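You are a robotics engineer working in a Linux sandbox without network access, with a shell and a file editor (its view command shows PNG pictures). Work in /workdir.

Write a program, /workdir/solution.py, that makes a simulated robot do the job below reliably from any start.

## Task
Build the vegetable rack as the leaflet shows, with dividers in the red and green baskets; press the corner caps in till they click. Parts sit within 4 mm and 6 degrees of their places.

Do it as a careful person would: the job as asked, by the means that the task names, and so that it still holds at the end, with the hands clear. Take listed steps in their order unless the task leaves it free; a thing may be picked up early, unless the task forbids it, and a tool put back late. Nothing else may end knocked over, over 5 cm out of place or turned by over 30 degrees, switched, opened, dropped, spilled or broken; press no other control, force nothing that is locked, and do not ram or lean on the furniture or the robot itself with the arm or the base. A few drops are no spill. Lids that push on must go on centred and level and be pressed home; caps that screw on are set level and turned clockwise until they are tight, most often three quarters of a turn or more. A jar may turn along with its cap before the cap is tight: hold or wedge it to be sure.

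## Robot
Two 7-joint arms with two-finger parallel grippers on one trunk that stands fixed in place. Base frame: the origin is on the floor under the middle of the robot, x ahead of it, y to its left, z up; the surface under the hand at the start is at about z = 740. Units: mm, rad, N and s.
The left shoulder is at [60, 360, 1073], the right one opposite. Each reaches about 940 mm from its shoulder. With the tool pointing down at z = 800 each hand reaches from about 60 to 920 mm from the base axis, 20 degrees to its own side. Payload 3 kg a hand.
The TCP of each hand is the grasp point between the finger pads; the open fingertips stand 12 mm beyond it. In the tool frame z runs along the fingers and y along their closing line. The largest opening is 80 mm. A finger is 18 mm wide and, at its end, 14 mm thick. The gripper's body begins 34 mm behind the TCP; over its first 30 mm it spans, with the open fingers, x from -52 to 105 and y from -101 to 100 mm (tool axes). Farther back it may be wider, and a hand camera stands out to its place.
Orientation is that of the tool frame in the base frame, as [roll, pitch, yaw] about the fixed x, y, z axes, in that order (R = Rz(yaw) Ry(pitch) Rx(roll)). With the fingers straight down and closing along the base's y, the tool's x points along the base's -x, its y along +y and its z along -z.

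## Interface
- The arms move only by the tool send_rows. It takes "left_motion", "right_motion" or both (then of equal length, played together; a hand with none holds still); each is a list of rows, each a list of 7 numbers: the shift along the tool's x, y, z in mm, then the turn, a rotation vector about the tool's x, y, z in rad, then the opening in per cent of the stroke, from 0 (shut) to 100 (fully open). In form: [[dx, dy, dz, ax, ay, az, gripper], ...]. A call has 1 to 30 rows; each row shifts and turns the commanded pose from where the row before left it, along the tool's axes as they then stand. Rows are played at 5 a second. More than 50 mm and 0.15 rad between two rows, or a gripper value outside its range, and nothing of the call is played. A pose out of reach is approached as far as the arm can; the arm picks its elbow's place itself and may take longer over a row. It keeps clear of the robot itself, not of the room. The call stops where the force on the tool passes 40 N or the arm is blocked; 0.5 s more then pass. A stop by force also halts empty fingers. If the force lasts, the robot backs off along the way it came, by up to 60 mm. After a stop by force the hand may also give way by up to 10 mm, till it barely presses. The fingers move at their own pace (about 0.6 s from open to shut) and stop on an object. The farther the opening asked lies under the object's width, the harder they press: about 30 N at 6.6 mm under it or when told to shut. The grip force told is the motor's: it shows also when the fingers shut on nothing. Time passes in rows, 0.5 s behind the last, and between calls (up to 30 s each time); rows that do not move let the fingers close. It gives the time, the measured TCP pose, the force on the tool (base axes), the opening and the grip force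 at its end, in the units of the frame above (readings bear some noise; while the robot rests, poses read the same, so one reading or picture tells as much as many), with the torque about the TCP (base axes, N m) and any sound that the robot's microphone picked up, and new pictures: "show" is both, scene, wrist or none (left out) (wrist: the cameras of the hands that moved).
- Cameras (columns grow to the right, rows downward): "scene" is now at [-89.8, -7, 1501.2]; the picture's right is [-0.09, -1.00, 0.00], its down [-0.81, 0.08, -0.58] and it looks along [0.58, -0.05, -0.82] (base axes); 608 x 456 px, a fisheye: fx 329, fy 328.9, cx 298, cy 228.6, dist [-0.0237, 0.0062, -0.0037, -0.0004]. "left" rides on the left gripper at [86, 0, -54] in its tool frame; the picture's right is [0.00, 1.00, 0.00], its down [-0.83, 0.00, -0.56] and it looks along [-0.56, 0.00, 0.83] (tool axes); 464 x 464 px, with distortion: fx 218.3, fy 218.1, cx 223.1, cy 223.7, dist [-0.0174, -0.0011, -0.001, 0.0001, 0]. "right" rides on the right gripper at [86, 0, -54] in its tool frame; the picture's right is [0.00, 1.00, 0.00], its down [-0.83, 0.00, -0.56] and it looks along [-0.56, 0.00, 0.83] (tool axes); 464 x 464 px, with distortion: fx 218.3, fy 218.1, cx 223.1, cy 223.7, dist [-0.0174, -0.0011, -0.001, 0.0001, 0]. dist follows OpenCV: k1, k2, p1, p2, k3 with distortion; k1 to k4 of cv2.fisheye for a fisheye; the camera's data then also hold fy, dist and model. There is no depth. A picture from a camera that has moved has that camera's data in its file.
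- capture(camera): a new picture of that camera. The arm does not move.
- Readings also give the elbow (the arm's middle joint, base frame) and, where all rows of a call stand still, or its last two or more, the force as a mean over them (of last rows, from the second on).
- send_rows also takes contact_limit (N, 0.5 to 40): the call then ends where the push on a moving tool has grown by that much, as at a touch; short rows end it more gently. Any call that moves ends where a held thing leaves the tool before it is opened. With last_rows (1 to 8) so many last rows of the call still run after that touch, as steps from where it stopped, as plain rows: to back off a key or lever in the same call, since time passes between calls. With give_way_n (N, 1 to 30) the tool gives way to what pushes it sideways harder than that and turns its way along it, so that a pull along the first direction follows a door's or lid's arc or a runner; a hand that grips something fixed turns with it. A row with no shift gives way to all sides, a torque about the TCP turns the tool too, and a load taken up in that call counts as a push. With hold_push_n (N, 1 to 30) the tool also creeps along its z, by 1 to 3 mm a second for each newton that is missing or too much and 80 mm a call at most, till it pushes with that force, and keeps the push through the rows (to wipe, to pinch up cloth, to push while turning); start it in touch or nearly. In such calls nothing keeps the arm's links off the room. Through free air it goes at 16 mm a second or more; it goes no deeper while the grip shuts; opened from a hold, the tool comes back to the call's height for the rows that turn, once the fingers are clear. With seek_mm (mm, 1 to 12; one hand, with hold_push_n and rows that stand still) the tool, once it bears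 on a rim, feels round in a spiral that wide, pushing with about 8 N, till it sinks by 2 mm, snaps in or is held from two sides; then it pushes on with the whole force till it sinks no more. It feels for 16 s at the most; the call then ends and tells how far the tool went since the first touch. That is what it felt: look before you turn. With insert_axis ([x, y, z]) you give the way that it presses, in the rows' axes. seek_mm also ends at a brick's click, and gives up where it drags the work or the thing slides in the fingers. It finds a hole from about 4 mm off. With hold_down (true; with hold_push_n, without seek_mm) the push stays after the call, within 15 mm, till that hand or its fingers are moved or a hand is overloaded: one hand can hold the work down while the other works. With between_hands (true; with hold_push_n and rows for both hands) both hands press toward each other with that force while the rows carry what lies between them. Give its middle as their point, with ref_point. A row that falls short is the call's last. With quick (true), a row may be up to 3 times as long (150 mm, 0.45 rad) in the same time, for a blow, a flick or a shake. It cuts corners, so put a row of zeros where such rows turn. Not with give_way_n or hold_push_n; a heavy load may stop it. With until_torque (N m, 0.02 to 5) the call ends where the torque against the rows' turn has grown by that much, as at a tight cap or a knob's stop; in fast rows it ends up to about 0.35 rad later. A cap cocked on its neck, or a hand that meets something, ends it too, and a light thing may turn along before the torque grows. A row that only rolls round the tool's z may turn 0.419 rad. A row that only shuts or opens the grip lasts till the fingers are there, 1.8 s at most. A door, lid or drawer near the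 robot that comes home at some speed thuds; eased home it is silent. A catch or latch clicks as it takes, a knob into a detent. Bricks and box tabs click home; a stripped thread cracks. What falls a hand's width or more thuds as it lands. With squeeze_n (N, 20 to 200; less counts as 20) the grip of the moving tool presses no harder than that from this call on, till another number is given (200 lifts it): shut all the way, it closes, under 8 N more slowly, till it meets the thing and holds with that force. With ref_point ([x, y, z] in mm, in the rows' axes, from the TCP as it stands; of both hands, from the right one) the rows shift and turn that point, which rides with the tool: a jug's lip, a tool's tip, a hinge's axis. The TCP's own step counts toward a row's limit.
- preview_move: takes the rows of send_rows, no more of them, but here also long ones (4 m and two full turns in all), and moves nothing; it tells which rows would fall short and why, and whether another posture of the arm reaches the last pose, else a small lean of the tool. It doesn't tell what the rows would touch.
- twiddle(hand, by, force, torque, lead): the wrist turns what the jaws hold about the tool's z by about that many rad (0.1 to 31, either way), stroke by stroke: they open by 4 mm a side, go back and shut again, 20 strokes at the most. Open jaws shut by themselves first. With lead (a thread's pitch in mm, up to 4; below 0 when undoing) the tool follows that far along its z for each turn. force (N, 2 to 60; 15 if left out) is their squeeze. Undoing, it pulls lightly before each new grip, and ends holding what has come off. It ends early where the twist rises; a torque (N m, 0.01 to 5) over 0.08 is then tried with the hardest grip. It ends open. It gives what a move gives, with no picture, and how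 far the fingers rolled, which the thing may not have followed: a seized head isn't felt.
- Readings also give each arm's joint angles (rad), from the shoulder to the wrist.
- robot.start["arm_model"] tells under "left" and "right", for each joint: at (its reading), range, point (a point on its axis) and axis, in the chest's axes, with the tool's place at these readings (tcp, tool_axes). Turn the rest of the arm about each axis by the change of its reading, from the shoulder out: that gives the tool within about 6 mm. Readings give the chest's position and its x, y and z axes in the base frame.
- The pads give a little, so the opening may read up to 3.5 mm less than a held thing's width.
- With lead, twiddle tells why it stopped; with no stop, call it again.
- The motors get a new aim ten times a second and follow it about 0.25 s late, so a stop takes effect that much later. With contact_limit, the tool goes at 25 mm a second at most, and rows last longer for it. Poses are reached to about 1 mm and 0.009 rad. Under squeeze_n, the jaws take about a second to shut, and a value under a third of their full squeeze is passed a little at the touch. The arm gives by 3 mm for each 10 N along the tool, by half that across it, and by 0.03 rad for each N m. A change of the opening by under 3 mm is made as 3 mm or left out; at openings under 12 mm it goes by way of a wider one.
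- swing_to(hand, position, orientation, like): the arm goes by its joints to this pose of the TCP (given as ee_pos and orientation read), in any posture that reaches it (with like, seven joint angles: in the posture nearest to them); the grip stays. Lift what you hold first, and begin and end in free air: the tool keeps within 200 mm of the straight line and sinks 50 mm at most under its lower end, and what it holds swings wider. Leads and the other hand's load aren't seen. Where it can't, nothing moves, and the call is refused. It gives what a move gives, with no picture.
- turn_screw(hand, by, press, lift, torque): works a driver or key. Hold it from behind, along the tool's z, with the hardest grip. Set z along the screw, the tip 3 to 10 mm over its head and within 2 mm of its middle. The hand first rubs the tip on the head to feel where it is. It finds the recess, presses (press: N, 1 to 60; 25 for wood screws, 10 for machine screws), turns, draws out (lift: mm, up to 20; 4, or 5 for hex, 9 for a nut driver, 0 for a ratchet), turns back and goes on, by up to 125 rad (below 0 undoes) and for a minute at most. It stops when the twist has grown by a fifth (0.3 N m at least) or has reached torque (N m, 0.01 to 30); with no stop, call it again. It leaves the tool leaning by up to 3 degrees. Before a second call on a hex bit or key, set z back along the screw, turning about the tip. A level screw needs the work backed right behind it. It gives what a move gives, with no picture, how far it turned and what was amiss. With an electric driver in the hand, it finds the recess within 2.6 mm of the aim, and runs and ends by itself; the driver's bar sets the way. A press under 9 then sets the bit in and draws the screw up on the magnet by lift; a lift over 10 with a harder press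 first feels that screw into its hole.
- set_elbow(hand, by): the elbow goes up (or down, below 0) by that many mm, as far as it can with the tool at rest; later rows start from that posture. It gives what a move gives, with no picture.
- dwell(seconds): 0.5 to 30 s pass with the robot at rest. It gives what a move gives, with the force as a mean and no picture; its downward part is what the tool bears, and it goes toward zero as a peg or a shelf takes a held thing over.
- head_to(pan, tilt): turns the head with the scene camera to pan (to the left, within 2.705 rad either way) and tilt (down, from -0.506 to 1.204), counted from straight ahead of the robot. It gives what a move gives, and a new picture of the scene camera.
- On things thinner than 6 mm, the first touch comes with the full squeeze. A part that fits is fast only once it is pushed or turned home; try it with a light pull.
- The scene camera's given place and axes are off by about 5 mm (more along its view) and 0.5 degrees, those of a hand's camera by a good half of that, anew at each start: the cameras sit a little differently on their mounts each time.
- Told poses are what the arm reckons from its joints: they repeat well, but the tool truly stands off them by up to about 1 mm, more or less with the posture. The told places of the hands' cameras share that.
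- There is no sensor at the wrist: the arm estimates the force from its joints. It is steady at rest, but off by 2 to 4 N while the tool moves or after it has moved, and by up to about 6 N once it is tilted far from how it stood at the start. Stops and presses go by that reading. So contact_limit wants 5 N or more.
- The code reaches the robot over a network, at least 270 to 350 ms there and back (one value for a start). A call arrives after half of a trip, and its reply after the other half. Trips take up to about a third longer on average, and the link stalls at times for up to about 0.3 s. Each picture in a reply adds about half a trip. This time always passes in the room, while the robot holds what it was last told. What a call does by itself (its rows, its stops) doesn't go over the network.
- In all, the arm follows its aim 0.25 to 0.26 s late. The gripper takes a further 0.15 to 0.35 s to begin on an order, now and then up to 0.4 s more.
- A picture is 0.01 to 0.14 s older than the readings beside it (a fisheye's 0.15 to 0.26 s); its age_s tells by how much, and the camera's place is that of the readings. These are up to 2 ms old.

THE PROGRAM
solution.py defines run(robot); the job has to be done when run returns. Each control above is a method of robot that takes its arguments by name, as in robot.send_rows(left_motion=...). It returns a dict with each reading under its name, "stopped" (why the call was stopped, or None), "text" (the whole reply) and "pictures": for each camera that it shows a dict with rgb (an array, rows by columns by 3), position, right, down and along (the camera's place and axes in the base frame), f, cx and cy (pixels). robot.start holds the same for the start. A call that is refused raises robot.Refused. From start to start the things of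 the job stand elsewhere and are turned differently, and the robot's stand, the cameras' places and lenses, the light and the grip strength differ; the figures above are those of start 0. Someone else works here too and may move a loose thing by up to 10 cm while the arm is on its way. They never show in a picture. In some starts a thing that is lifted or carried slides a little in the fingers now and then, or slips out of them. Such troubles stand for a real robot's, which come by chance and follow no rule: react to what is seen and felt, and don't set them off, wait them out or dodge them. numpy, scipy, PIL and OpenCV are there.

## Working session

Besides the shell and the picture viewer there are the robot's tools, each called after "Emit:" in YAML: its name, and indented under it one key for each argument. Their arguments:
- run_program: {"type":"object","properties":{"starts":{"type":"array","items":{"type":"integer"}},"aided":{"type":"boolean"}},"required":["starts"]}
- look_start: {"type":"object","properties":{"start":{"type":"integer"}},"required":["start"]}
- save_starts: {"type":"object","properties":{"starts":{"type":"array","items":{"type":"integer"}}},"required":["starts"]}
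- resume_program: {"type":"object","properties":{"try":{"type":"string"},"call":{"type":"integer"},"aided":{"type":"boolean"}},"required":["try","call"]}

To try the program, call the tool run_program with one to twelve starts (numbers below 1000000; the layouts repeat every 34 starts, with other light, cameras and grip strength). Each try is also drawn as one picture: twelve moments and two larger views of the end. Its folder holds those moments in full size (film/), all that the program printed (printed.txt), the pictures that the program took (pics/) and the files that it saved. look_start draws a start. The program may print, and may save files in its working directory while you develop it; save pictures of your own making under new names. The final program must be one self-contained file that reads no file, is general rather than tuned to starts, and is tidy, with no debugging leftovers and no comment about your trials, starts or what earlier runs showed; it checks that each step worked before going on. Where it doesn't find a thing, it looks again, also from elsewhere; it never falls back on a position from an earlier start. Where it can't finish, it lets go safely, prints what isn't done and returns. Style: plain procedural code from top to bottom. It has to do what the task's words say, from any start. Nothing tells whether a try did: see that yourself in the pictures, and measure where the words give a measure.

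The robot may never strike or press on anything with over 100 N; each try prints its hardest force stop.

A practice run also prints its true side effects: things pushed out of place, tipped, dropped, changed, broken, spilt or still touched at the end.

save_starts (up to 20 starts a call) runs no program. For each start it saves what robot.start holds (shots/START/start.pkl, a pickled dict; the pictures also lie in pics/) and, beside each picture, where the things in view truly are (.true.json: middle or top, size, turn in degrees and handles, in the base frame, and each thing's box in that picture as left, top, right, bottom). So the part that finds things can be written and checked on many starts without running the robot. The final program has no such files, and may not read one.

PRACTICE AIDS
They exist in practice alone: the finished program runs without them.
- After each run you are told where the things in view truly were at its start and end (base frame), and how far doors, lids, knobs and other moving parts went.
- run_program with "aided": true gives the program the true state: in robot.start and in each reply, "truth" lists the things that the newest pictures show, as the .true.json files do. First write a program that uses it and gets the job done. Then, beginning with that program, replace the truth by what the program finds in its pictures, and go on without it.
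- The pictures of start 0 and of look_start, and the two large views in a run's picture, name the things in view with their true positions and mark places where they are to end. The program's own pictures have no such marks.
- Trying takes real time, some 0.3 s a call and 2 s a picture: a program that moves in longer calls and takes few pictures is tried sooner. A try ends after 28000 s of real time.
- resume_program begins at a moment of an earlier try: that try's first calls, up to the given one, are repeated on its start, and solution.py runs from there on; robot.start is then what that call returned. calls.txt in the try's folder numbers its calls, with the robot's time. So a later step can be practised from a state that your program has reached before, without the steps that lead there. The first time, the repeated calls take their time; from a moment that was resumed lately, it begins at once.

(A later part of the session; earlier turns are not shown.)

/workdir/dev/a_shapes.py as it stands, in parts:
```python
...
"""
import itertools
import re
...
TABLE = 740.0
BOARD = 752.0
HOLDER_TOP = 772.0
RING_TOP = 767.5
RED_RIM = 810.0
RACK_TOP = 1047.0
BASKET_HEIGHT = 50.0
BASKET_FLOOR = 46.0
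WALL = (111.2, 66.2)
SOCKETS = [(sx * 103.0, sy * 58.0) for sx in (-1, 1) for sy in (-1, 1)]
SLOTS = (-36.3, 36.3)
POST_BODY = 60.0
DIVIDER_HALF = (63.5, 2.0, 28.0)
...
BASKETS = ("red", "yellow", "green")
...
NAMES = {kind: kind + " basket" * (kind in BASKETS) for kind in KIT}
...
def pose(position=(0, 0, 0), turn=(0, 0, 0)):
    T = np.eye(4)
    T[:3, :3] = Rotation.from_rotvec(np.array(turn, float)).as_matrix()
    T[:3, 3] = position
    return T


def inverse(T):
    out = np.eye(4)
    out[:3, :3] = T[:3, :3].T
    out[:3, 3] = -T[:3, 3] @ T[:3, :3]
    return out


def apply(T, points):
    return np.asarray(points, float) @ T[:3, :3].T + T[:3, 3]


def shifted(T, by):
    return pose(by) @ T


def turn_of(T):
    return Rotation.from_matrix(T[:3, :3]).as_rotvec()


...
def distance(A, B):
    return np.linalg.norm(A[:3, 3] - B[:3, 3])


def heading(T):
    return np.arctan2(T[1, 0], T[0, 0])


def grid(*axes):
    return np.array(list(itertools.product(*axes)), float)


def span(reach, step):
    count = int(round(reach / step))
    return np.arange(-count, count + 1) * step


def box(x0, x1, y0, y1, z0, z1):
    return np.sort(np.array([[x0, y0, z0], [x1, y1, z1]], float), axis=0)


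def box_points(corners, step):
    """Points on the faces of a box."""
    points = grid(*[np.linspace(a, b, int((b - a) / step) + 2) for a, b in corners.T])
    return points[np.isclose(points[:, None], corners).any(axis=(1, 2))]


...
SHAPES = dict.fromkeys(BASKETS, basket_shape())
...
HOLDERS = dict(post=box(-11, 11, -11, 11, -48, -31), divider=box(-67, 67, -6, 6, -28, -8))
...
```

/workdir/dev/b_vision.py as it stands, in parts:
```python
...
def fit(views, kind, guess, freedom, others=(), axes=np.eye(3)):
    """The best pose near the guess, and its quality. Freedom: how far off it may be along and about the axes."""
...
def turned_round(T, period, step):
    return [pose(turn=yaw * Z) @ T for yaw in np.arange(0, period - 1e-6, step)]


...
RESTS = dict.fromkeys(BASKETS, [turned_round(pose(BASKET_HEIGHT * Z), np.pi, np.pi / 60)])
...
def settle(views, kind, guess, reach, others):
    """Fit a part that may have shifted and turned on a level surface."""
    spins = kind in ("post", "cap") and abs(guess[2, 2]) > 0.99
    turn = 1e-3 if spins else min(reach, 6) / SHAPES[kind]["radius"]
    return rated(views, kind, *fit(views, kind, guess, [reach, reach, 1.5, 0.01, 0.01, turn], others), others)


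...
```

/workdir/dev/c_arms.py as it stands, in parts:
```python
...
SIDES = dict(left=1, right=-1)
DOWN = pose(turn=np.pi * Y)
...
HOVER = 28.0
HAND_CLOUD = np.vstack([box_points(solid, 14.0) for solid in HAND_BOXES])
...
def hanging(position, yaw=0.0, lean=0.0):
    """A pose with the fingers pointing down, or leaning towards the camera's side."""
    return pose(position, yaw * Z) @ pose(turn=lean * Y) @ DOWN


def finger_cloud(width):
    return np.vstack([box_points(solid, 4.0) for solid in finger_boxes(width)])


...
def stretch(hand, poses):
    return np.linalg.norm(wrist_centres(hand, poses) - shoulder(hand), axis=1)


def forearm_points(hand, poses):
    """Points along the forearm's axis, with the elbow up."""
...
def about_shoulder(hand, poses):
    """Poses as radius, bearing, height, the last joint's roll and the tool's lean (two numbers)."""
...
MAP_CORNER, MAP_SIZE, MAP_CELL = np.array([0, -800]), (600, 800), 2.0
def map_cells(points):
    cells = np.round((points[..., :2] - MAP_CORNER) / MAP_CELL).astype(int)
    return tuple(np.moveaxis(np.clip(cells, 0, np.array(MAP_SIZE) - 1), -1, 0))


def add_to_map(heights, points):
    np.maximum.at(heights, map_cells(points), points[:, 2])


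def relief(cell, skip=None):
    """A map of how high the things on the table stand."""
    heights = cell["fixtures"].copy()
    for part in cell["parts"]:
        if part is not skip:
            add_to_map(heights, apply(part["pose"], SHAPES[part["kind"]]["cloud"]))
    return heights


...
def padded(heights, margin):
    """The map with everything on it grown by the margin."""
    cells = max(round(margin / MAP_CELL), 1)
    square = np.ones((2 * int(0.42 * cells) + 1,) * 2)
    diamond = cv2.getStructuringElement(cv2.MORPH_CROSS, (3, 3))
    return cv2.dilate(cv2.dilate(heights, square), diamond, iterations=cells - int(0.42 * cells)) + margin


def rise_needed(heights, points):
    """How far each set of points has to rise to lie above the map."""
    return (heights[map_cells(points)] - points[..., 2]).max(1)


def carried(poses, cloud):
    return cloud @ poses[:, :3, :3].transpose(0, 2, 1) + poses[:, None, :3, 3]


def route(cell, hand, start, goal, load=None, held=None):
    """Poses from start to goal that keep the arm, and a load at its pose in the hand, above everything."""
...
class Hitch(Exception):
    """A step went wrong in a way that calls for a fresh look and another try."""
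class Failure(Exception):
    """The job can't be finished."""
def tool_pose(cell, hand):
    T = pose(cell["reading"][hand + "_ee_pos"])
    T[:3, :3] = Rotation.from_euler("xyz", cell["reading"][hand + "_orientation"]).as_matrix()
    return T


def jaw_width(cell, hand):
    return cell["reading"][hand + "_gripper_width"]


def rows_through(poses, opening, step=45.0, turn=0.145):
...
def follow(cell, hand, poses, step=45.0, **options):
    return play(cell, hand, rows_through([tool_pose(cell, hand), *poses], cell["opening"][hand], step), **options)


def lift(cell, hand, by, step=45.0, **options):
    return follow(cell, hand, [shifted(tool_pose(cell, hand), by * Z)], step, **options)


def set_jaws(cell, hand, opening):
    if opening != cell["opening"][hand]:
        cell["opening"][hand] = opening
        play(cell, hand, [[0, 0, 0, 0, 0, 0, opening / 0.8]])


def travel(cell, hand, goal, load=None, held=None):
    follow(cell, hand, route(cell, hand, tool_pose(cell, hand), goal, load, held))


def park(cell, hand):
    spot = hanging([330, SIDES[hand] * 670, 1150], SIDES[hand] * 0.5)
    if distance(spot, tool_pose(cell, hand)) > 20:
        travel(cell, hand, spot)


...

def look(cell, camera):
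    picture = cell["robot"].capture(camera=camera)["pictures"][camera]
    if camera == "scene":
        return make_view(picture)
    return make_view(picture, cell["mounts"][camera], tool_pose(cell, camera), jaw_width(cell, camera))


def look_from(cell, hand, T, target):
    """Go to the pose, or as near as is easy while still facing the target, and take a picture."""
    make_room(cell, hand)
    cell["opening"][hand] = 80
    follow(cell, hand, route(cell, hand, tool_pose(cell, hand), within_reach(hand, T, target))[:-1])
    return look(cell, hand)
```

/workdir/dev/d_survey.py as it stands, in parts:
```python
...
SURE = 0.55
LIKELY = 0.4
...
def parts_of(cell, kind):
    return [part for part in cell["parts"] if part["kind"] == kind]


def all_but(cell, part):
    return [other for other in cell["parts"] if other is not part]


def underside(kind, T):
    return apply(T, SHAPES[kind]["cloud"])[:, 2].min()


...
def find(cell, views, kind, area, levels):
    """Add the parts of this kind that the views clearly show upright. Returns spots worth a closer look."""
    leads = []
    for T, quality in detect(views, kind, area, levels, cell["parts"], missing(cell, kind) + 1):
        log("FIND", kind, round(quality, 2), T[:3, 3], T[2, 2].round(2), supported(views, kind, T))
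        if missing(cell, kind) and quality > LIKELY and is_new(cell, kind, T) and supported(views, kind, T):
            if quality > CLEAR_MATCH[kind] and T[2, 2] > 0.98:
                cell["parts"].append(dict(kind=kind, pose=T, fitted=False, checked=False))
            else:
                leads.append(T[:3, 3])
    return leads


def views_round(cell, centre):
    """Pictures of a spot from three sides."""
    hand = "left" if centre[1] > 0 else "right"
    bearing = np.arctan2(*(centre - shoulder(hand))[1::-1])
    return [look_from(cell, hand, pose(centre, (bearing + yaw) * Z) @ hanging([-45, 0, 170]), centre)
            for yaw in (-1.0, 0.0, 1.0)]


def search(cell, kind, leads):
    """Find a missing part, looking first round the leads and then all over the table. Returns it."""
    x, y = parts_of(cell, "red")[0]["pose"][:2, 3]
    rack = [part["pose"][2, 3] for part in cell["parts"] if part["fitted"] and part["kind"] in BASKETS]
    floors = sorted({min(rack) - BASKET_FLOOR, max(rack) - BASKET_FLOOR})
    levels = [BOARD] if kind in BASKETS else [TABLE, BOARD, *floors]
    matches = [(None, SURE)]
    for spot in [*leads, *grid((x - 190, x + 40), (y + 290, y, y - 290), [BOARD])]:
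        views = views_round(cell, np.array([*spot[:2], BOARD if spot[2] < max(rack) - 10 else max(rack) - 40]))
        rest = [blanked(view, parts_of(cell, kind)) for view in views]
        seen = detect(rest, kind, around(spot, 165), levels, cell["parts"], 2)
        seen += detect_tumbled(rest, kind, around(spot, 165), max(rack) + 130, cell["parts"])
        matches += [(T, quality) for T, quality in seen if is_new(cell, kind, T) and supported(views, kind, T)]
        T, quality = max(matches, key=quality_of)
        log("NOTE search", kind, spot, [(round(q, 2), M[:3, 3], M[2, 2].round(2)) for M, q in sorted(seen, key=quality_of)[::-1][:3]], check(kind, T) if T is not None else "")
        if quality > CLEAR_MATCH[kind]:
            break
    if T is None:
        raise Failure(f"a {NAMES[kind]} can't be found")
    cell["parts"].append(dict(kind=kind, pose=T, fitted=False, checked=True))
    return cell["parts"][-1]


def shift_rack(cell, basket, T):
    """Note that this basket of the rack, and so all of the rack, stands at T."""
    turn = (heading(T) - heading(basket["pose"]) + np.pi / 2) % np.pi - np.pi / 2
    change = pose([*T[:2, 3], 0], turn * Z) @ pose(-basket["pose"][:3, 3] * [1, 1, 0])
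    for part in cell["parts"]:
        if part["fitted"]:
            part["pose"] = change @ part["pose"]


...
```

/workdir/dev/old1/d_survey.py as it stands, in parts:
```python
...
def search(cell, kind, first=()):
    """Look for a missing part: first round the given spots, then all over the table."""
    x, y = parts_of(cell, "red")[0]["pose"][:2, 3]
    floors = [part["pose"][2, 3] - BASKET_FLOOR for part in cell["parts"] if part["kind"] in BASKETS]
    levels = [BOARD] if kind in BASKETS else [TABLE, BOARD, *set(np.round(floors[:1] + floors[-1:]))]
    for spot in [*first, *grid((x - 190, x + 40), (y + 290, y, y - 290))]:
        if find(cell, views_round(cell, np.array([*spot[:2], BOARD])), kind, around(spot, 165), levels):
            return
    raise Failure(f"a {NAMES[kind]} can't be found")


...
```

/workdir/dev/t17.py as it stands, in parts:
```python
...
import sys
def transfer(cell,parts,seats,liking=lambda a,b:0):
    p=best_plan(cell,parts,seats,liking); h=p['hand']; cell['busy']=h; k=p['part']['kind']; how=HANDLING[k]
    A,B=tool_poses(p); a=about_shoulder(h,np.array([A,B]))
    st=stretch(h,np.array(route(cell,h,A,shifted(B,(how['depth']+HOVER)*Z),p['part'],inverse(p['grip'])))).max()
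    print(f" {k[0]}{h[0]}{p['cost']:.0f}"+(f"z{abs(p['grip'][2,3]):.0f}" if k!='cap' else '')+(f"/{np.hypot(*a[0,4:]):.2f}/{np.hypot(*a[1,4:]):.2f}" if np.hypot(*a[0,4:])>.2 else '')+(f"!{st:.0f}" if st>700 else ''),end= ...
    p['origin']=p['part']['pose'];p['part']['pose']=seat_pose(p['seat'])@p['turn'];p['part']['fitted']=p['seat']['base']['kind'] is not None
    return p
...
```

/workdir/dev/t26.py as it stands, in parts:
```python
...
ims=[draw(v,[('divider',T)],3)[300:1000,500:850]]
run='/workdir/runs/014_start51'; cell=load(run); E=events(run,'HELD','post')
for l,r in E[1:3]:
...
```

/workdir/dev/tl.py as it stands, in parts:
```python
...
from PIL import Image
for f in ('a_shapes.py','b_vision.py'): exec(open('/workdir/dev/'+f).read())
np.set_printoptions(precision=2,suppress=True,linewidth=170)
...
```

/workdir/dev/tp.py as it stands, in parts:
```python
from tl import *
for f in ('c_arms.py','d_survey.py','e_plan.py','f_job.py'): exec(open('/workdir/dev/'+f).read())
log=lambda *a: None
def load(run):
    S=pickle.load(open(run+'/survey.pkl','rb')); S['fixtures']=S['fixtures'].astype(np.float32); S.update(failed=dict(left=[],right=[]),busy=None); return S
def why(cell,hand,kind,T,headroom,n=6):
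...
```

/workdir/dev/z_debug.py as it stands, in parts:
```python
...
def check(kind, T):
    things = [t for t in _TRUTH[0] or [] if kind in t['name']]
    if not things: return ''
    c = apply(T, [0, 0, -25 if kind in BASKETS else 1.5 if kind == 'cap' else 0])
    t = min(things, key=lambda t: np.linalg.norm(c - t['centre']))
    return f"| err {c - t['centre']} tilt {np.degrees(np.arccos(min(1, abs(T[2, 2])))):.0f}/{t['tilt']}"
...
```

```bash
cd /workdir/dev && cat > ed.py <<'E'
def sub(f,a,b,n=1):
    s=open(f).read(); assert s.count(a)>=1,(f,a); open(f,'w').write(s.replace(a,b) if n==0 else s.replace(a,b,n))
def between(f,a,b,new):
    s=open(f).read(); i=s.index(a); j=s.index(b,i) if b else len(s); open(f,'w').write(s[:i]+new+s[j:])
E
python3 - <<'E'
from ed import *
f='c_arms.py'
sub(f,'''    heights = cell["fixtures"].copy()
    for part''','''    heights = cell["fixtures"].copy()
    if cell["waiting"]:
        add_to_map(heights, apply(tool_pose(cell, cell["waiting"]), np.vstack([HAND_CLOUD, finger_cloud(56)])))
    for part''')
sub(f,'"""A map of how high the things on the table stand."""','"""A map of how high the things on the table stand, and a hand that waits to pass something on."""')
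between(f,'def park(','def look(','''def other_hand(hand):
    return "left" if hand == "right" else "right"


def park(cell, hand):
    """Take the arm to its side of the table, and straighten out its posture there."""
    side = SIDES[hand]
    spot, posture = hanging([330, side * 670, 1150], side * 0.5), [side * 0.85, -0.45, 0, 2.33, 0, 1.27, side * 0.35]
    if distance(spot, tool_pose(cell, hand)) > 20:
        travel(cell, hand, spot)
    if np.abs(np.subtract(cell["reading"][hand + "_joint angles"], posture)[:3]).max() > 0.6:
        angles = Rotation.from_matrix(spot[:3, :3]).as_euler("xyz")
        with contextlib.suppress(cell["robot"].Refused):
            cell["reading"] = cell["robot"].swing_to(
                hand=hand, position=spot[:3, 3].tolist(), orientation=angles.tolist(), like=posture)


def make_room(cell, hand):
    """Get the other arm out of this one's way."""
    if not cell["waiting"]:
        park(cell, other_hand(hand))


''')
sub('a_shapes.py','import itertools','import contextlib\nimport itertools')
f='d_survey.py'
sub(f,"views_round(cell, np.array([*spot[:2], BOARD if spot[2] < max(rack) - 10 else max(rack) - 40]))","views_round(cell, np.array([*spot[:2], BOARD]))")
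sub(f,"[*leads, *grid((x - 190, x + 40), (y + 290, y, y - 290), [BOARD])]","[*leads, *grid((x - 190, x + 40), (y + 290, y, y - 290))]")
sub(f,"levels = [BOARD] if kind in BASKETS else [TABLE, BOARD, *floors]","levels = [BOARD] if kind in BASKETS else [TABLE, BOARD, *floors] + [HOLDER_TOP] * (kind == \"divider\")")
between(f,'    for part in cell["parts"]:\n        if part["kind"] in HOLDERS',None,'''    cell["holders"] = [dict(part) for part in cell["parts"] if part["kind"] in HOLDERS and abs(part["pose"][2, 2]) > 0.98]
    for holder in cell["holders"]:
        upright = pose(holder["pose"][:3, 3], heading(holder["pose"]) * Z)
        add_to_map(cell["fixtures"], apply(upright, box_points(HOLDERS[holder["kind"]], 2.0)))
''')
E
cat > e_plan.py <<'E'


# ---------------------------------------------------------------- choosing a grip

SPINS = turned_round(np.eye(4), 2 * np.pi, np.pi / 12)
HALF_TURNS = turned_round(np.eye(4), 2 * np.pi, np.pi)

# turns: those that leave the part as it was.  grips: tool poses in its frame, each with a cost.
# opening and width: of the jaws round it and on it.  slant: the most that their line may slope.
# lookout: the height for a last look before gripping.  depth: how far it goes into its seat.
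# slips: how far it may come to lie off its grip, along and about the tool's axes; the usual case first.
HANDLING = dict.fromkeys(BASKETS, dict(
    turns=HALF_TURNS, opening=32, width=(1, 6), slant=0.2, lookout=100, depth=18,
    slips=[[8, 2, 8, 0.02, 0.04, 0.015], [8, 2, 28, 0.02, 0.12, 0.015]],
    grips=[(hanging([x, WALL[1], z], yaw, lean), abs(x) / 14 + (z + 24) / 5)
           for x, z, yaw, lean in grid((-58, -20, 0, 20, 58), (-24, -14), (0, np.pi), span(0.3, 0.075))]
    + [(hanging([WALL[0], y, -18], yaw, lean), 6)
       for y, yaw, lean in grid((-20, 0, 20), (-np.pi / 2, np.pi / 2), span(0.3, 0.075))]))
HANDLING["divider"] = dict(
    turns=HALF_TURNS + [DOWN @ turn for turn in HALF_TURNS], opening=24, width=(1.5, 6), slant=0.2, lookout=64, depth=46,
    slips=[[2, 3, 2, 0.02, 0.03, 0.02], [3, 3, 30, 0.02, 0.03, 0.02], [5, 3, 8, 0.02, 0.12, 0.02]],
    grips=[(hanging([x, 0, z], 0, lean), abs(x) / 8 + (z - 7) / 1.5)
           for x, z, lean in grid(span(25, 25), (7, 12, 19), span(0.45, 0.075))])
HANDLING["post"] = dict(
    turns=SPINS + [DOWN @ spin for spin in SPINS], opening=44, width=(12, 25), slant=0.2, lookout=55, depth=18,
    slips=[[5, 3, 22, 0.02, 0.2, 1e-4]],
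    grips=[(hanging(z * Z, 0, lean), (z - 19) / 1.5) for z in (19, 24) for lean in span(0.9, 0.15)]
    + [(hanging(18 * Z, 0, lean) @ pose(-6 * Z), 5) for lean in span(1.5, 0.15) if abs(lean) > 0.5])
HANDLING["cap"] = dict(
    turns=SPINS, opening=37, width=(19, 27), slant=0.2, lookout=35, depth=12,
    slips=[[5, 3, 10, 0.02, 0.25, 1e-4]],
    grips=[(hanging((2 + 10 * np.cos(lean) + 9 * abs(np.sin(lean))) * Z, 0, lean) @ pose(-2 * Z), 0)
           for lean in span(1.5, 0.15)]
    + [(hanging(5 * Z, 0, side * lean) @ pose(-7 * Z), 10) for side, lean in grid((-1, 1), (1.1, 1.3, 1.55))]
    + [(hanging(7 * Z, 0, side * lean) @ pose(-11 * Z), 10) for side, lean in grid((-1, 1), (2.2, 2.35, 2.5))])

# A divider that lies flat is pinched across its edges, near one end.
BY_EDGES = dict(
    HANDLING["divider"], opening=80, width=(50, 60), slant=1.1, lookout=45, depth=18,
    slips=[[3, 2, 2, 0.03, 0.03, 0.02]],
    grips=[(pose([-50, 10.5, 0], np.pi / 2 * X) @ pose(turn=yaw * Z), cost) for yaw, cost in ((np.pi, 0), (0, 8))])


def clearances(heights):
    """The map, padded for the fingers, the hand and the forearm: by the least margin, then by ampler ones."""
    floored = np.maximum(heights, BOARD)
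    return [[padded(heights, margin) for margin in (0, 4, 7)],
            [padded(floored, margin) for margin in (3, 9, 18)],
            [padded(floored, margin) for margin in (55, 68, 80)]]


def grip_costs(cell, hand, how, kind, T, maps, headroom):
    """For a part at T: how awkward each of its turns and grips is for this arm (infinite if impossible)."""
    poses = np.array([T @ turn @ grip for turn in how["turns"] for grip, _ in how["grips"]])
    _, bearing, _, roll, *lean = about_shoulder(hand, poses).T
    tilt = np.hypot(*lean)
    strain = np.maximum(*[abs(stretch(hand, shifted(poses, rise * Z)) - 468) for rise in (0, headroom)])
    costs = (tilt / 0.35) ** 2 + ((roll + 0.4) / 2.2) ** 4 + (np.maximum(strain - 205, 0) / 22) ** 2 + bearing ** 2
    costs[(tilt > 1.6) | (strain > 244) | (abs(roll + 0.8) > 2.7) | (abs(poses[:, 2, 1]) > how["slant"])] = np.inf
    for failed in cell["failed"][hand]:
        apart = np.linalg.norm((poses - failed)[:, :3] * [30, 30, 30, 1], axis=(1, 2))
        costs += 200 / (1 + apart) ** 1.7
    viable = np.flatnonzero(np.isfinite(costs))
    if len(viable):
        fingers = carried(poses[viable], finger_cloud(how["opening"]))
        floor = min(underside(kind, T), 1000) + (0 if how is BY_EDGES else 1.5) - 0.5
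        costs[viable[(fingers[..., 2].min(1) < floor) & (abs(poses[viable, 2, 1]) < 0.5)]] = np.inf
        clouds = fingers, carried(poses[viable], HAND_CLOUD), forearm_points(hand, poses[viable])
        for points, margins in zip(clouds, maps):
            for heights, cost in zip(margins, (np.inf, 2, 1)):
                costs[viable[rise_needed(heights, points) > 0]] += cost
    return costs.reshape(len(how["turns"]), -1)


def seat_pose(seat):
    return seat["base"]["pose"] @ seat["local"]


def spot_seat(T):
    """A place to set a part down at that is no part of the rack."""
    return dict(base=dict(kind=None, pose=T), local=np.eye(4))


def best_plan(cell, parts, seats, liking, how):
    """The least awkward way to bring one of the parts into one of the seats; liking adds to a pair's cost."""
    kind, maps, plans = parts[0]["kind"], clearances(relief(cell)), []
    for hand in [hand for hand in SIDES if hand != cell["waiting"]]:
        picks = [grip_costs(cell, hand, how, kind, part["pose"], maps, how["lookout"]) for part in parts]
        places = [grip_costs(cell, hand, how, kind, seat_pose(seat), maps, how["depth"] + HOVER) for seat in seats]
        for (part, pick), (seat, place) in itertools.product(zip(parts, picks), zip(seats, places)):
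            costs = pick.min(0) + place.min(0) + [cost for _, cost in how["grips"]]
            n = costs.argmin()
            taken, placed = how["turns"][pick[:, n].argmin()], how["turns"][place[:, n].argmin()]
            grip = taken @ how["grips"][n][0]
            plans.append(dict(cost=costs[n] + 0.6 * (hand != cell["busy"]) + liking(part, seat), hand=hand, how=how,
                              part=part, seat=seat, grip=grip, held=inverse(grip), turn=placed @ inverse(taken)))
    return min(plans, key=lambda plan: plan["cost"])


def tool_poses(plan):
    """Where the tool takes hold of the part, and where it lets go."""
    return plan["part"]["pose"] @ plan["grip"], seat_pose(plan["seat"]) @ plan["turn"] @ plan["grip"]


def first_shortfall(cell, plan):
    """The first of the plan's two tool poses that the arm can't get to, or None."""
    hand, how = plan["hand"], plan["how"]
    poses = [tool_pose(cell, hand)]
    for goal, headroom, load in zip(tool_poses(plan), (how["lookout"], how["depth"] + HOVER), (None, plan["part"])):
        way = route(cell, hand, poses[-1], shifted(goal, headroom * Z), load, plan["held"])
        poses += way[1:-2:len(way) // 11 + 1] + way[-2:] + [goal]
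        rows = rows_through(poses, 40, step=2000.0, turn=2.0)
        verdict = cell["robot"].preview_move(**{hand + "_motion": rows})["text"]
        if "fall short" in verdict:
            log("PREVIEW", len(rows), verdict)
            return goal
    return None


def no_liking(part, seat):
    return 0


def choose(cell, parts, seats, liking=no_liking, how=None):
    """The best plan that the arm can really follow, or None."""
    for _ in range(12 if parts and seats else 0):
        plan = best_plan(cell, parts, seats, liking, how or HANDLING[parts[0]["kind"]])
        log("PLAN", plan["part"]["kind"], plan["hand"], round(plan["cost"], 1), plan["part"]["pose"][:3, 3], seat_pose(plan["seat"])[:3, 3], about_shoulder(plan["hand"], np.array(tool_poses(plan)))[:, 3:].ravel(), plan["grip"][:3, 3])
        if not np.isfinite(plan["cost"]):
            break
        make_room(cell, plan["hand"])
        if first_shortfall(cell, plan) is None:
            return plan
        park(cell, plan["hand"])
        shortfall = first_shortfall(cell, plan)
        if shortfall is None:
            return plan
        cell["failed"][plan["hand"]].append(shortfall)
    return None
E
cat > f_job.py <<'E'


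# ---------------------------------------------------------------- moving one part

NUDGES = ((0, 0), (0, 0), (0, 1.2), (0, -1.2), (1.5, 0), (-1.5, 0), (0, 2.4), (0, -2.4))


def holds(cell, plan):
    least, most = plan["how"]["width"]
    return cell["opening"][plan["hand"]] == 0 and least < jaw_width(cell, plan["hand"]) < most


def pick_up(cell, plan):
    """Look closely at the part, and take hold of it where it is now."""
    hand, how, part = plan["hand"], plan["how"], plan["part"]
    kind = part["kind"]
    cell["busy"], cell["opening"][hand] = hand, how["opening"]
    travel(cell, hand, shifted(tool_poses(plan)[0], how["lookout"] * Z))
    T, quality = settle([look(cell, hand)], kind, part["pose"], 6, all_but(cell, part))
    log("PRE", kind, round(quality, 2), T[:3, 3] - part["pose"][:3, 3], check(kind, T))
    if quality > SURE:
        part["pose"] = T
    elif quality < 0.3 or not part["searched"]:
        raise Hitch(f"the {NAMES[kind]} wasn't seen where it had been")
    plan["origin"], goal = part["pose"], tool_poses(plan)[0]
    follow(cell, hand, [shifted(goal, (how["lookout"] - 10) * Z), goal], 5.0, contact_limit=9)
    if distance(tool_pose(cell, hand), goal) > 4:
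        lift(cell, hand, 5)
        follow(cell, hand, [goal], 5.0, contact_limit=11)
    if distance(tool_pose(cell, hand), goal) < 4:
        set_jaws(cell, hand, 0)
    if not holds(cell, plan):
        log("NOTE missed", distance(tool_pose(cell, hand), goal), jaw_width(cell, hand))
        cell["failed"][hand].append(goal)
        raise Hitch(f"the {NAMES[kind]} wasn't gripped")


def take_aim(cell, plan):
    """With the part above its seat: measure how it lies in the hand and where the rack stands."""
    part, base, view = plan["part"], plan["seat"]["base"], look(cell, plan["hand"])
    kind, expected = part["kind"], view["tool"] @ plan["held"]
    if not holds(cell, plan):
        raise Hitch(f"the {NAMES[kind]} slipped out")
    usual, *rare = plan["how"]["slips"]
    T, quality = fit([view], kind, expected, usual, (), view["tool"][:3, :3])
    if quality < 0.8:
        matches = [fit([view], kind, expected, slip, (), view["tool"][:3, :3]) for slip in rare]
        T, quality = max([(T, max(quality, 0.5) + 0.15), *matches], key=quality_of) if rare else (T, quality)
    log("HELD", kind, round(quality, 2), (inverse(view["tool"]) @ T - plan["held"])[:3, 3], turn_of(inverse(view["tool"]) @ T @ inverse(plan["held"])), check(kind, T))
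    part["pose"] = T if quality > LIKELY else expected
    plan["held"] = inverse(view["tool"]) @ part["pose"]
    if base["kind"] in BASKETS and kind not in BASKETS:
        T, quality = fit([view], base["kind"], base["pose"], [6, 6, 2, 0.008, 0.008, 0.03], all_but(cell, base))
        log("RACK", base["kind"], round(quality, 2), T[:3, 3] - base["pose"][:3, 3], round(heading(T) - heading(base["pose"]), 3), check(base["kind"], T))
        if quality < 0.5:
            raise Hitch("the rack wasn't seen where it had been")
        shift_rack(cell, base, T)


def tool_over(plan, height, nudge=(0, 0)):
    """The tool's pose that has the held part this high above its seat."""
    home = seat_pose(plan["seat"])
    return shifted(home, home[:3, :2] @ nudge + height * Z) @ plan["turn"] @ inverse(plan["held"])


def height_left(cell, plan):
    return (tool_pose(cell, plan["hand"]) @ plan["held"] - seat_pose(plan["seat"]))[2, 3]


def insert(cell, plan):
    """Carry the held part to its seat and push it home."""
    hand, part, depth = plan["hand"], plan["part"], plan["how"]["depth"]
    travel(cell, hand, tool_over(plan, depth + HOVER), part, plan["held"])
    for nudge in NUDGES:
        aim = tool_over(plan, 0)
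        take_aim(cell, plan)
        if distance(aim, tool_over(plan, 0)) > 5:
            follow(cell, hand, [tool_over(plan, depth + 16)])
            take_aim(cell, plan)
        follow(cell, hand, [tool_over(plan, depth + 12, nudge)], 15.0)
        touched = follow(cell, hand, [tool_over(plan, -9, nudge)], 4.0, contact_limit=8)
        left = height_left(cell, plan)
        log("DOWN", part["kind"], nudge, touched, left.round(1))
        if left < depth - 7 and (touched or left > -7):
            if plan["seat"]["base"]["kind"] and (left > 2.5 or part["kind"] == "cap"):
                lift(cell, hand, -max(left, 0) - 9, 3.0, contact_limit=18)
                log("PUSH", height_left(cell, plan).round(1), cell["clicks"])
            part["pose"] = seat_pose(plan["seat"]) @ plan["turn"]
            return
        lift(cell, hand, depth + 16 - left)
    raise Hitch(f"the {NAMES[part['kind']]} won't go in")


def let_go(cell, plan):
    set_jaws(cell, plan["hand"], plan["how"]["opening"])
    lift(cell, plan["hand"], 50)


def press_cap(cell, hand, cap):
    """Press a cap with the tips of the shut fingers until it clicks."""
    clicks, above = cell["clicks"], tool_pose(cell, hand)
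    set_jaws(cell, hand, 0)
    follow(cell, hand, [shifted(above, cap["pose"][:3, 3] + 28 * Z - apply(above, 10 * Z))])
    for force in (20, 32):
        if cell["clicks"] == clicks:
            lift(cell, hand, -27, 3.0, contact_limit=force)
            lift(cell, hand, 12)
    follow(cell, hand, [above])
    log("NOTE pressed", cell["clicks"] - clicks)


def look_across(cell, hand, T):
    """A picture of an upright divider's face."""
    poses = np.array([hanging(T[:3, 3] + 75 * Z, heading(T) + side * np.pi / 2) for side in (-1, 1)])
    return look_from(cell, hand, poses[abs(about_shoulder(hand, poses)[:, 3] + 0.4).argmin()], T[:3, 3])


def sits_home(cell, views, part):
    T, agreement = fit(views, part["kind"], part["pose"], [3, 3, 8, 0.03, 0.03, 0.02], all_but(cell, part))
    off = inverse(part["pose"]) @ T
    log("HOME", part["kind"], round(agreement, 2), off[:3, 3], turn_of(off), check(part["kind"], T))
    return agreement > 0.5 and abs(off[2, 3]) < 3.5 and np.hypot(*off[:2, 3]) < 6 and off[2, 2] > np.cos(0.08)


def deliver(cell, plan):
    """Put the held part in its seat, let go, and see that a part of the rack sits as it should."""
    hand, part, seat, clicks = plan["hand"], plan["part"], plan["seat"], cell["clicks"]
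    insert(cell, plan)
    let_go(cell, plan)
    if seat["base"]["kind"]:
        if part["kind"] == "cap" and cell["clicks"] == clicks:
            press_cap(cell, hand, part)
        view = look_across(cell, hand, part["pose"]) if part["kind"] == "divider" else look(cell, hand)
        if not (sits_home(cell, [view], part) or sits_home(cell, views_round(cell, part["pose"][:3, 3] - 20 * Z), part)):
            raise Hitch(f"the {NAMES[part['kind']]} doesn't sit in its place")
        part["fitted"] = seat["filled"] = True


def recover(cell, plan):
    """After a hitch: set down what the hand still holds, and find the rack and the part anew."""
    hand, part = plan["hand"], plan["part"]
    spot = part["pose"][:3, 3]
    if holds(cell, plan):
        cell["failed"][hand].append(tool_poses(plan)[1])
        spot = plan["origin"][:3, 3]
        try:
            insert(cell, dict(plan, seat=spot_seat(plan["origin"]), turn=np.eye(4)))
        except Hitch:
            if holds(cell, plan):
                lift(cell, hand, TABLE - tool_pose(cell, hand)[2, 3], 5.0, contact_limit=8)
    if cell["opening"][hand] == 0:
        spot = (tool_pose(cell, hand) @ plan["held"])[:3, 3]
    cell["parts"] = all_but(cell, part)
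    with contextlib.suppress(Hitch):
        let_go(cell, plan)
    persist(find_rack, cell)
    persist(search, cell, part["kind"], [spot])


def transfer(cell, parts, seats, liking=no_liking):
    """Bring one of the parts into one of the seats. Returns whether there was a way to."""
    plan = choose(cell, parts, seats, liking)
    if plan:
        try:
            pick_up(cell, plan)
            deliver(cell, plan)
        except Hitch as hitch:
            log("HITCH", hitch)
            recover(cell, plan)
            raise
    return bool(plan)


def persist(action, *arguments):
    """Do the action, beginning again after each hitch."""
    for _ in range(7):
        try:
            return action(*arguments)
        except Hitch as hitch:
            print(f"Trying again, as {hitch}.")
    raise Failure("a step keeps going wrong")


# ---------------------------------------------------------------- parts that lie awkwardly

def vacant(cell, kind):
    """The poses of this kind's empty holders."""
    heights = padded(relief(cell), 0)
    poses = [holder["pose"] for holder in cell["holders"] if holder["kind"] == kind]
    return [T for T in poses if heights[map_cells(apply(T, box_points(HOLDERS[kind], 4.0)))].max() < HOLDER_TOP + 3]


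def empty_rings(cell, kind):
    """Seats for a post or a cap in the rings that posts have left."""
    return [spot_seat(pose([*T[:2, 3], RING_TOP if kind == "cap" else BOARD + 48])) for T in vacant(cell, "post")]


def regrip(cell, parts, seats):
    """Stand a post or cap in a ring, or lay it between the rings, so that another grip gets it to a seat."""
    kind, middle = parts[0]["kind"], parts_of(cell, "red")[0]["pose"][1, 3]
    rings = np.array([holder["pose"][:2, 3] for holder in cell["holders"] if holder["kind"] == "post"])
    spots = [[*rings[side].mean(0), BOARD] for side in (rings[:, 1] > middle, rings[:, 1] < middle) if side.any()]
    lying = np.array([shifted(rest, spot) for spot in spots
                      for rest in turned_round(RESTS[kind][1 + (kind == "cap")][0], 2 * np.pi, np.pi / 4)])
    free = rise_needed(padded(relief(cell), 4), carried(lying, SHAPES[kind]["cloud"])) < 0
    stops = empty_rings(cell, kind) + [spot_seat(T) for T in lying[free]]
    for stop in stops:
        onward = best_plan(cell, [dict(kind=kind, pose=seat_pose(stop))], seats, no_liking, HANDLING[kind])
        stop["onward"] = min(onward["cost"], 60)
    if transfer(cell, parts, stops, lambda part, stop: stop["onward"]):
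        raise Hitch(f"the {NAMES[kind]} needed a new grip")
    return False


def hand_over(cell, parts, seats):
    """Pinch up a flat divider and pass it upright to the other hand, which takes it to a seat."""
    middle = parts_of(cell, "red")[0]["pose"][1, 3]
    meetings = [spot_seat(pose([x, middle, z], yaw * Z)) for x, z, yaw in grid((420, 500), (1020, 1180), span(0.4, 0.4))]
    plan = giving = choose(cell, parts, meetings, how=BY_EDGES)
    if not giving:
        return False
    giver, part = giving["hand"], giving["part"]
    try:
        pick_up(cell, giving)
        travel(cell, giver, tool_over(giving, 0), part, giving["held"])
        part["pose"], cell["waiting"] = tool_pose(cell, giver) @ giving["held"], giver
        taking = choose(cell, [part], seats)
        if not taking:
            raise Hitch("the other hand can't take the divider")
        pick_up(cell, taking)
        plan = taking
        set_jaws(cell, giver, BY_EDGES["opening"])
        follow(cell, giver, [tool_pose(cell, giver) @ pose(-110 * Z)])
        cell["waiting"], plan["origin"] = None, (vacant(cell, "divider") or [seat_pose(plan["seat"])])[0]
        park(cell, giver)
        deliver(cell, plan)
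    except Hitch as hitch:
        log("HITCH", hitch)
        if cell["waiting"] and plan is giving:
            set_jaws(cell, other_hand(giver), 40)
            park(cell, other_hand(giver))
        cell["waiting"] = None
        recover(cell, plan)
        raise
    return True


def pick_cost(cell, cap, maps):
    return min(grip_costs(cell, hand, HANDLING["cap"], "cap", cap["pose"], maps, 35).min() for hand in SIDES)


def boxed_in(cell):
    """The caps that the finished rack would make hard to get at, and those of them that can be taken now."""
    heights = cell["fixtures"].copy()
    tower = box_points(box(-116, 116, -71, 71, 0, RACK_TOP - RED_RIM), 3.0)
    add_to_map(heights, apply(parts_of(cell, "red")[0]["pose"], tower))
    built, bare, now = clearances(heights), clearances(cell["fixtures"]), clearances(relief(cell))
    caps = [cap for cap in loose(cell, "cap") if pick_cost(cell, cap, built) > pick_cost(cell, cap, bare) + 2]
    return caps, [cap for cap in caps if pick_cost(cell, cap, now) < 8]


def make_way(cell):
    """Move a cap that the rack would box in to the farthest empty ring."""
    rack = parts_of(cell, "red")[0]["pose"]
    rings = [ring for ring in empty_rings(cell, "cap") if distance(seat_pose(ring), rack) > 240]
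    transfer(cell, boxed_in(cell)[1], rings, lambda cap, ring: -distance(seat_pose(ring), rack) / 15)


# ---------------------------------------------------------------- the leaflet's steps

STEPS = (("divider", "red"), ("post", "red"), ("yellow", "red"), ("post", "yellow"),
         ("green", "yellow"), ("divider", "green"), ("cap", "green"))


def seats_on(basket, kind):
    if kind in BASKETS:
        places = [pose((POST_BODY + BASKET_HEIGHT) * Z)]
    elif kind == "divider":
        places = [pose([x, 0, DIVIDER_HALF[2] - BASKET_FLOOR], np.pi / 2 * Z) for x in SLOTS]
    else:
        places = [pose([x, y, POST_BODY / 2 if kind == "post" else 0]) for x, y in SOCKETS]
    return [dict(base=basket, local=place, filled=False) for place in places]


def loose(cell, kind):
    return [part for part in parts_of(cell, kind) if not part["fitted"]]


def fit_one(cell, kind, seats, caps_matter):
    """Fill one of the seats, with a part that has strayed if there is one.

    While caps matter, posts are taken and set so that a cap that would be boxed in can be moved away.
    """
    caps, free = boxed_in(cell) if caps_matter else ([], [])

    def liking(part, seat):
        to_part, to_seat = (min([distance(T, cap["pose"]) for cap in caps], default=0)
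                            for T in (part["pose"], seat_pose(seat)))
        return ((-distance(part["pose"], seat["base"]["pose"]) if free else to_part) - to_seat) / 15

    other_way = dict(divider=hand_over, post=regrip, cap=regrip).get(kind)
    for parts in ([part for part in loose(cell, kind) if part["searched"]], loose(cell, kind)):
        if parts and (transfer(cell, parts, seats, liking) or other_way and other_way(cell, parts, seats)):
            return
    raise Failure(f"no grip gets a {NAMES[kind]} to its place")


def do_step(cell, kind, carrier):
    seats, caps_matter = seats_on(parts_of(cell, carrier)[0], kind), (kind, carrier) == ("post", "red")
    while seats:
        persist(fit_one, cell, kind, seats, caps_matter)
        seats = [seat for seat in seats if not seat["filled"]]
        if caps_matter:
            persist(make_way, cell)


def run(robot):
    cell = dict(robot=robot, reading=robot.start, parts=[], holders=[], clicks=0, busy=None, waiting=None,
                fixtures=np.full(MAP_SIZE, 1020, np.float32), opening=dict.fromkeys(SIDES, 80),
                mounts=dict.fromkeys(SIDES, np.eye(4)), failed={hand: [] for hand in SIDES})
    steps = list(STEPS)
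    try:
        persist(survey, cell)
        _pickle.dump({k: v for k, v in cell.items() if k in ("mounts", "parts", "holders")} | dict(fixtures=cell["fixtures"].astype(np.int16)), open("survey.pkl", "wb"))
        while steps:
            do_step(cell, *steps[0])
            steps.pop(0)
        print(f"The rack is built; {cell['clicks']} clicks were heard.")
    except (Failure, robot.Refused) as trouble:
        left_over = ", ".join(f"{NAMES[kind]}{'s' * (kind not in BASKETS)} on the {NAMES[carrier]}"
                              for kind, carrier in steps)
        print(f"Stopped, as {trouble}. Not done: {left_over}.")
    for hand in SIDES:
        try:
            park(cell, hand)
        except (Hitch, robot.Refused) as trouble:
            print(f"The {hand} arm isn't parked, as {trouble}.")
E
sed -i 's/checked=/searched=/g' d_survey.py
python3 - <<'E'
from ed import *
sub('f_job.py','''    if quality < 0.8:
        matches = [fit([view], kind, expected, slip, (), view["tool"][:3, :3]) for slip in rare]
        T, quality = max([(T, max(quality, 0.5) + 0.15), *matches], key=quality_of) if rare else (T, quality)
''','''    if rare and quality < 0.8:
        slid = max([fit([view], kind, expected, slip, (), view["tool"][:3, :3]) for slip in rare], key=quality_of)
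        if slid[1] > max(quality, 0.5) + 0.15:
            T, quality = slid
''')
sub('tp.py',"S.update(failed=dict(left=[],right=[]),busy=None); return S","""S.update(failed=dict(left=[],right=[]),busy=None,waiting=None)
    S.setdefault('holders',[dict(p) for p in S['parts'] if p['kind'] in HOLDERS])
    for p in S['parts']: p.setdefault('searched',False)
    return S""")
E
cat > t27.py <<'E'
from tp import *
import tp
# offline: plans for a flat divider and an upturned cap
cell=load('/workdir/runs/014_start54'); D=parts_of(cell,'divider'); red=parts_of(cell,'red')[0]
def show(p): print(p['hand'],round(p['cost'],1),seat_pose(p['seat'])[:3,3],round(heading(seat_pose(p['seat'])),2),about_shoulder(p['hand'],np.array(tool_poses(p)))[:,3:].ravel(),p['grip'][:3,3],stretch(p['hand'],np.array(tool_poses(p))))
meetings = [spot_seat(pose([x, 20, z], yaw * Z)) for x, z, yaw in grid((420, 500), (1020, 1180), span(0.4, 0.4))]
for yaw in (0,.8,1.57,2.3):
    d=D[0]; cell['parts']=[p for p in cell['parts'] if p['kind']!='divider' or p is d]; cell['waiting']=None
    d['pose']=pose([410,0,774],yaw*Z)@pose(turn=np.pi/2*X)
    p=best_plan(cell,[d],meetings,no_liking,BY_EDGES); show(p)
    if not np.isfinite(p['cost']): continue
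    G=tool_poses(p)[1]; h=p['hand']; d['pose']=G@p['held']; cell['waiting']=h
    cell['reading']={h+'_ee_pos':G[:3,3],h+'_orientation':Rotation.from_matrix(G[:3,:3]).as_euler('xyz')}
    q=best_plan(cell,[d],seats_on(red,'divider'),no_liking,HANDLING['divider']); print('   ',end=''); show(q)
cell=load('/workdir/runs/014_start51'); cell['parts']=[p for p in cell['parts'] if p['kind'] in BASKETS]
red,yellow,green=cell['parts']; yellow['pose']=shifted(red['pose'],110*Z); green['pose']=shifted(red['pose'],220*Z)
cap=dict(kind='cap',pose=pose([442,-274,767],np.pi*Y)); cell['parts'].append(cap)
def transfer(cell,parts,seats,liking): p=best_plan(cell,parts,seats,liking,HANDLING['cap']); show(p); print(p['seat']['onward'],[round(s['onward']) for s in seats])
t=time.time(); regrip(cell,[cap],seats_on(green,'cap')[:1]) if not setattr(tp,'transfer',transfer) else 0; print(time.time()-t)
E
python3 t27.py
```

```text
left 25.1 [ 500.   20. 1020.] -0.4 [ 0.88 -0.   -0.    0.26 -1.52 -0.41] [-50.   10.5   0. ] [389.24 409.59]
   right 14.1 [569.9  -16.02 792.  ] -3.14 [-2.07  0.4   0.21 -2.57  0.24  0.38] [25. -0.  7.] [578.11 634.66]
left inf [ 420.   20. 1020.] -0.4 [ 1.7   0.   -0.    0.37 -1.46 -0.57] [-50.   10.5   0. ] [425.88 332.36]
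left 35.9 [ 500.   20. 1020.] -0.4 [-0.71  0.   -0.    0.22 -1.53 -0.34] [-50.   10.5   0. ] [458.35 507.73]
   right inf [569.9  -16.02 792.  ] -3.14 [ 1.15 -0.41 -0.18 -2.57  0.24  0.38] [25.  0. -7.] [471.04 634.66]
left 24.8 [ 500.   20. 1020.] -0.4 [-0.05  0.    0.    0.26 -1.52 -0.41] [50.  10.5  0. ] [373.15 409.59]
   right 14.1 [569.9  -16.02 792.  ] -3.14 [-2.07  0.4   0.21 -2.57  0.24  0.38] [-25.  -0.  -7.] [578.11 634.66]
left inf [ 385.28 -178.02  767.5 ] 0.0 [ 1.03 -1.4   0.85  1.03  1.29 -0.77] [-1.99  0.   11.83] [863.83 531.75]
5.036513333033141 [5, 3, 5, 3, 4, 4, 4, 4, 60, 60, 31, 60, 27, 60, 60, 60, 60, 60, 60, 60, 28, 60, 32, 60]
8.619658946990967
```

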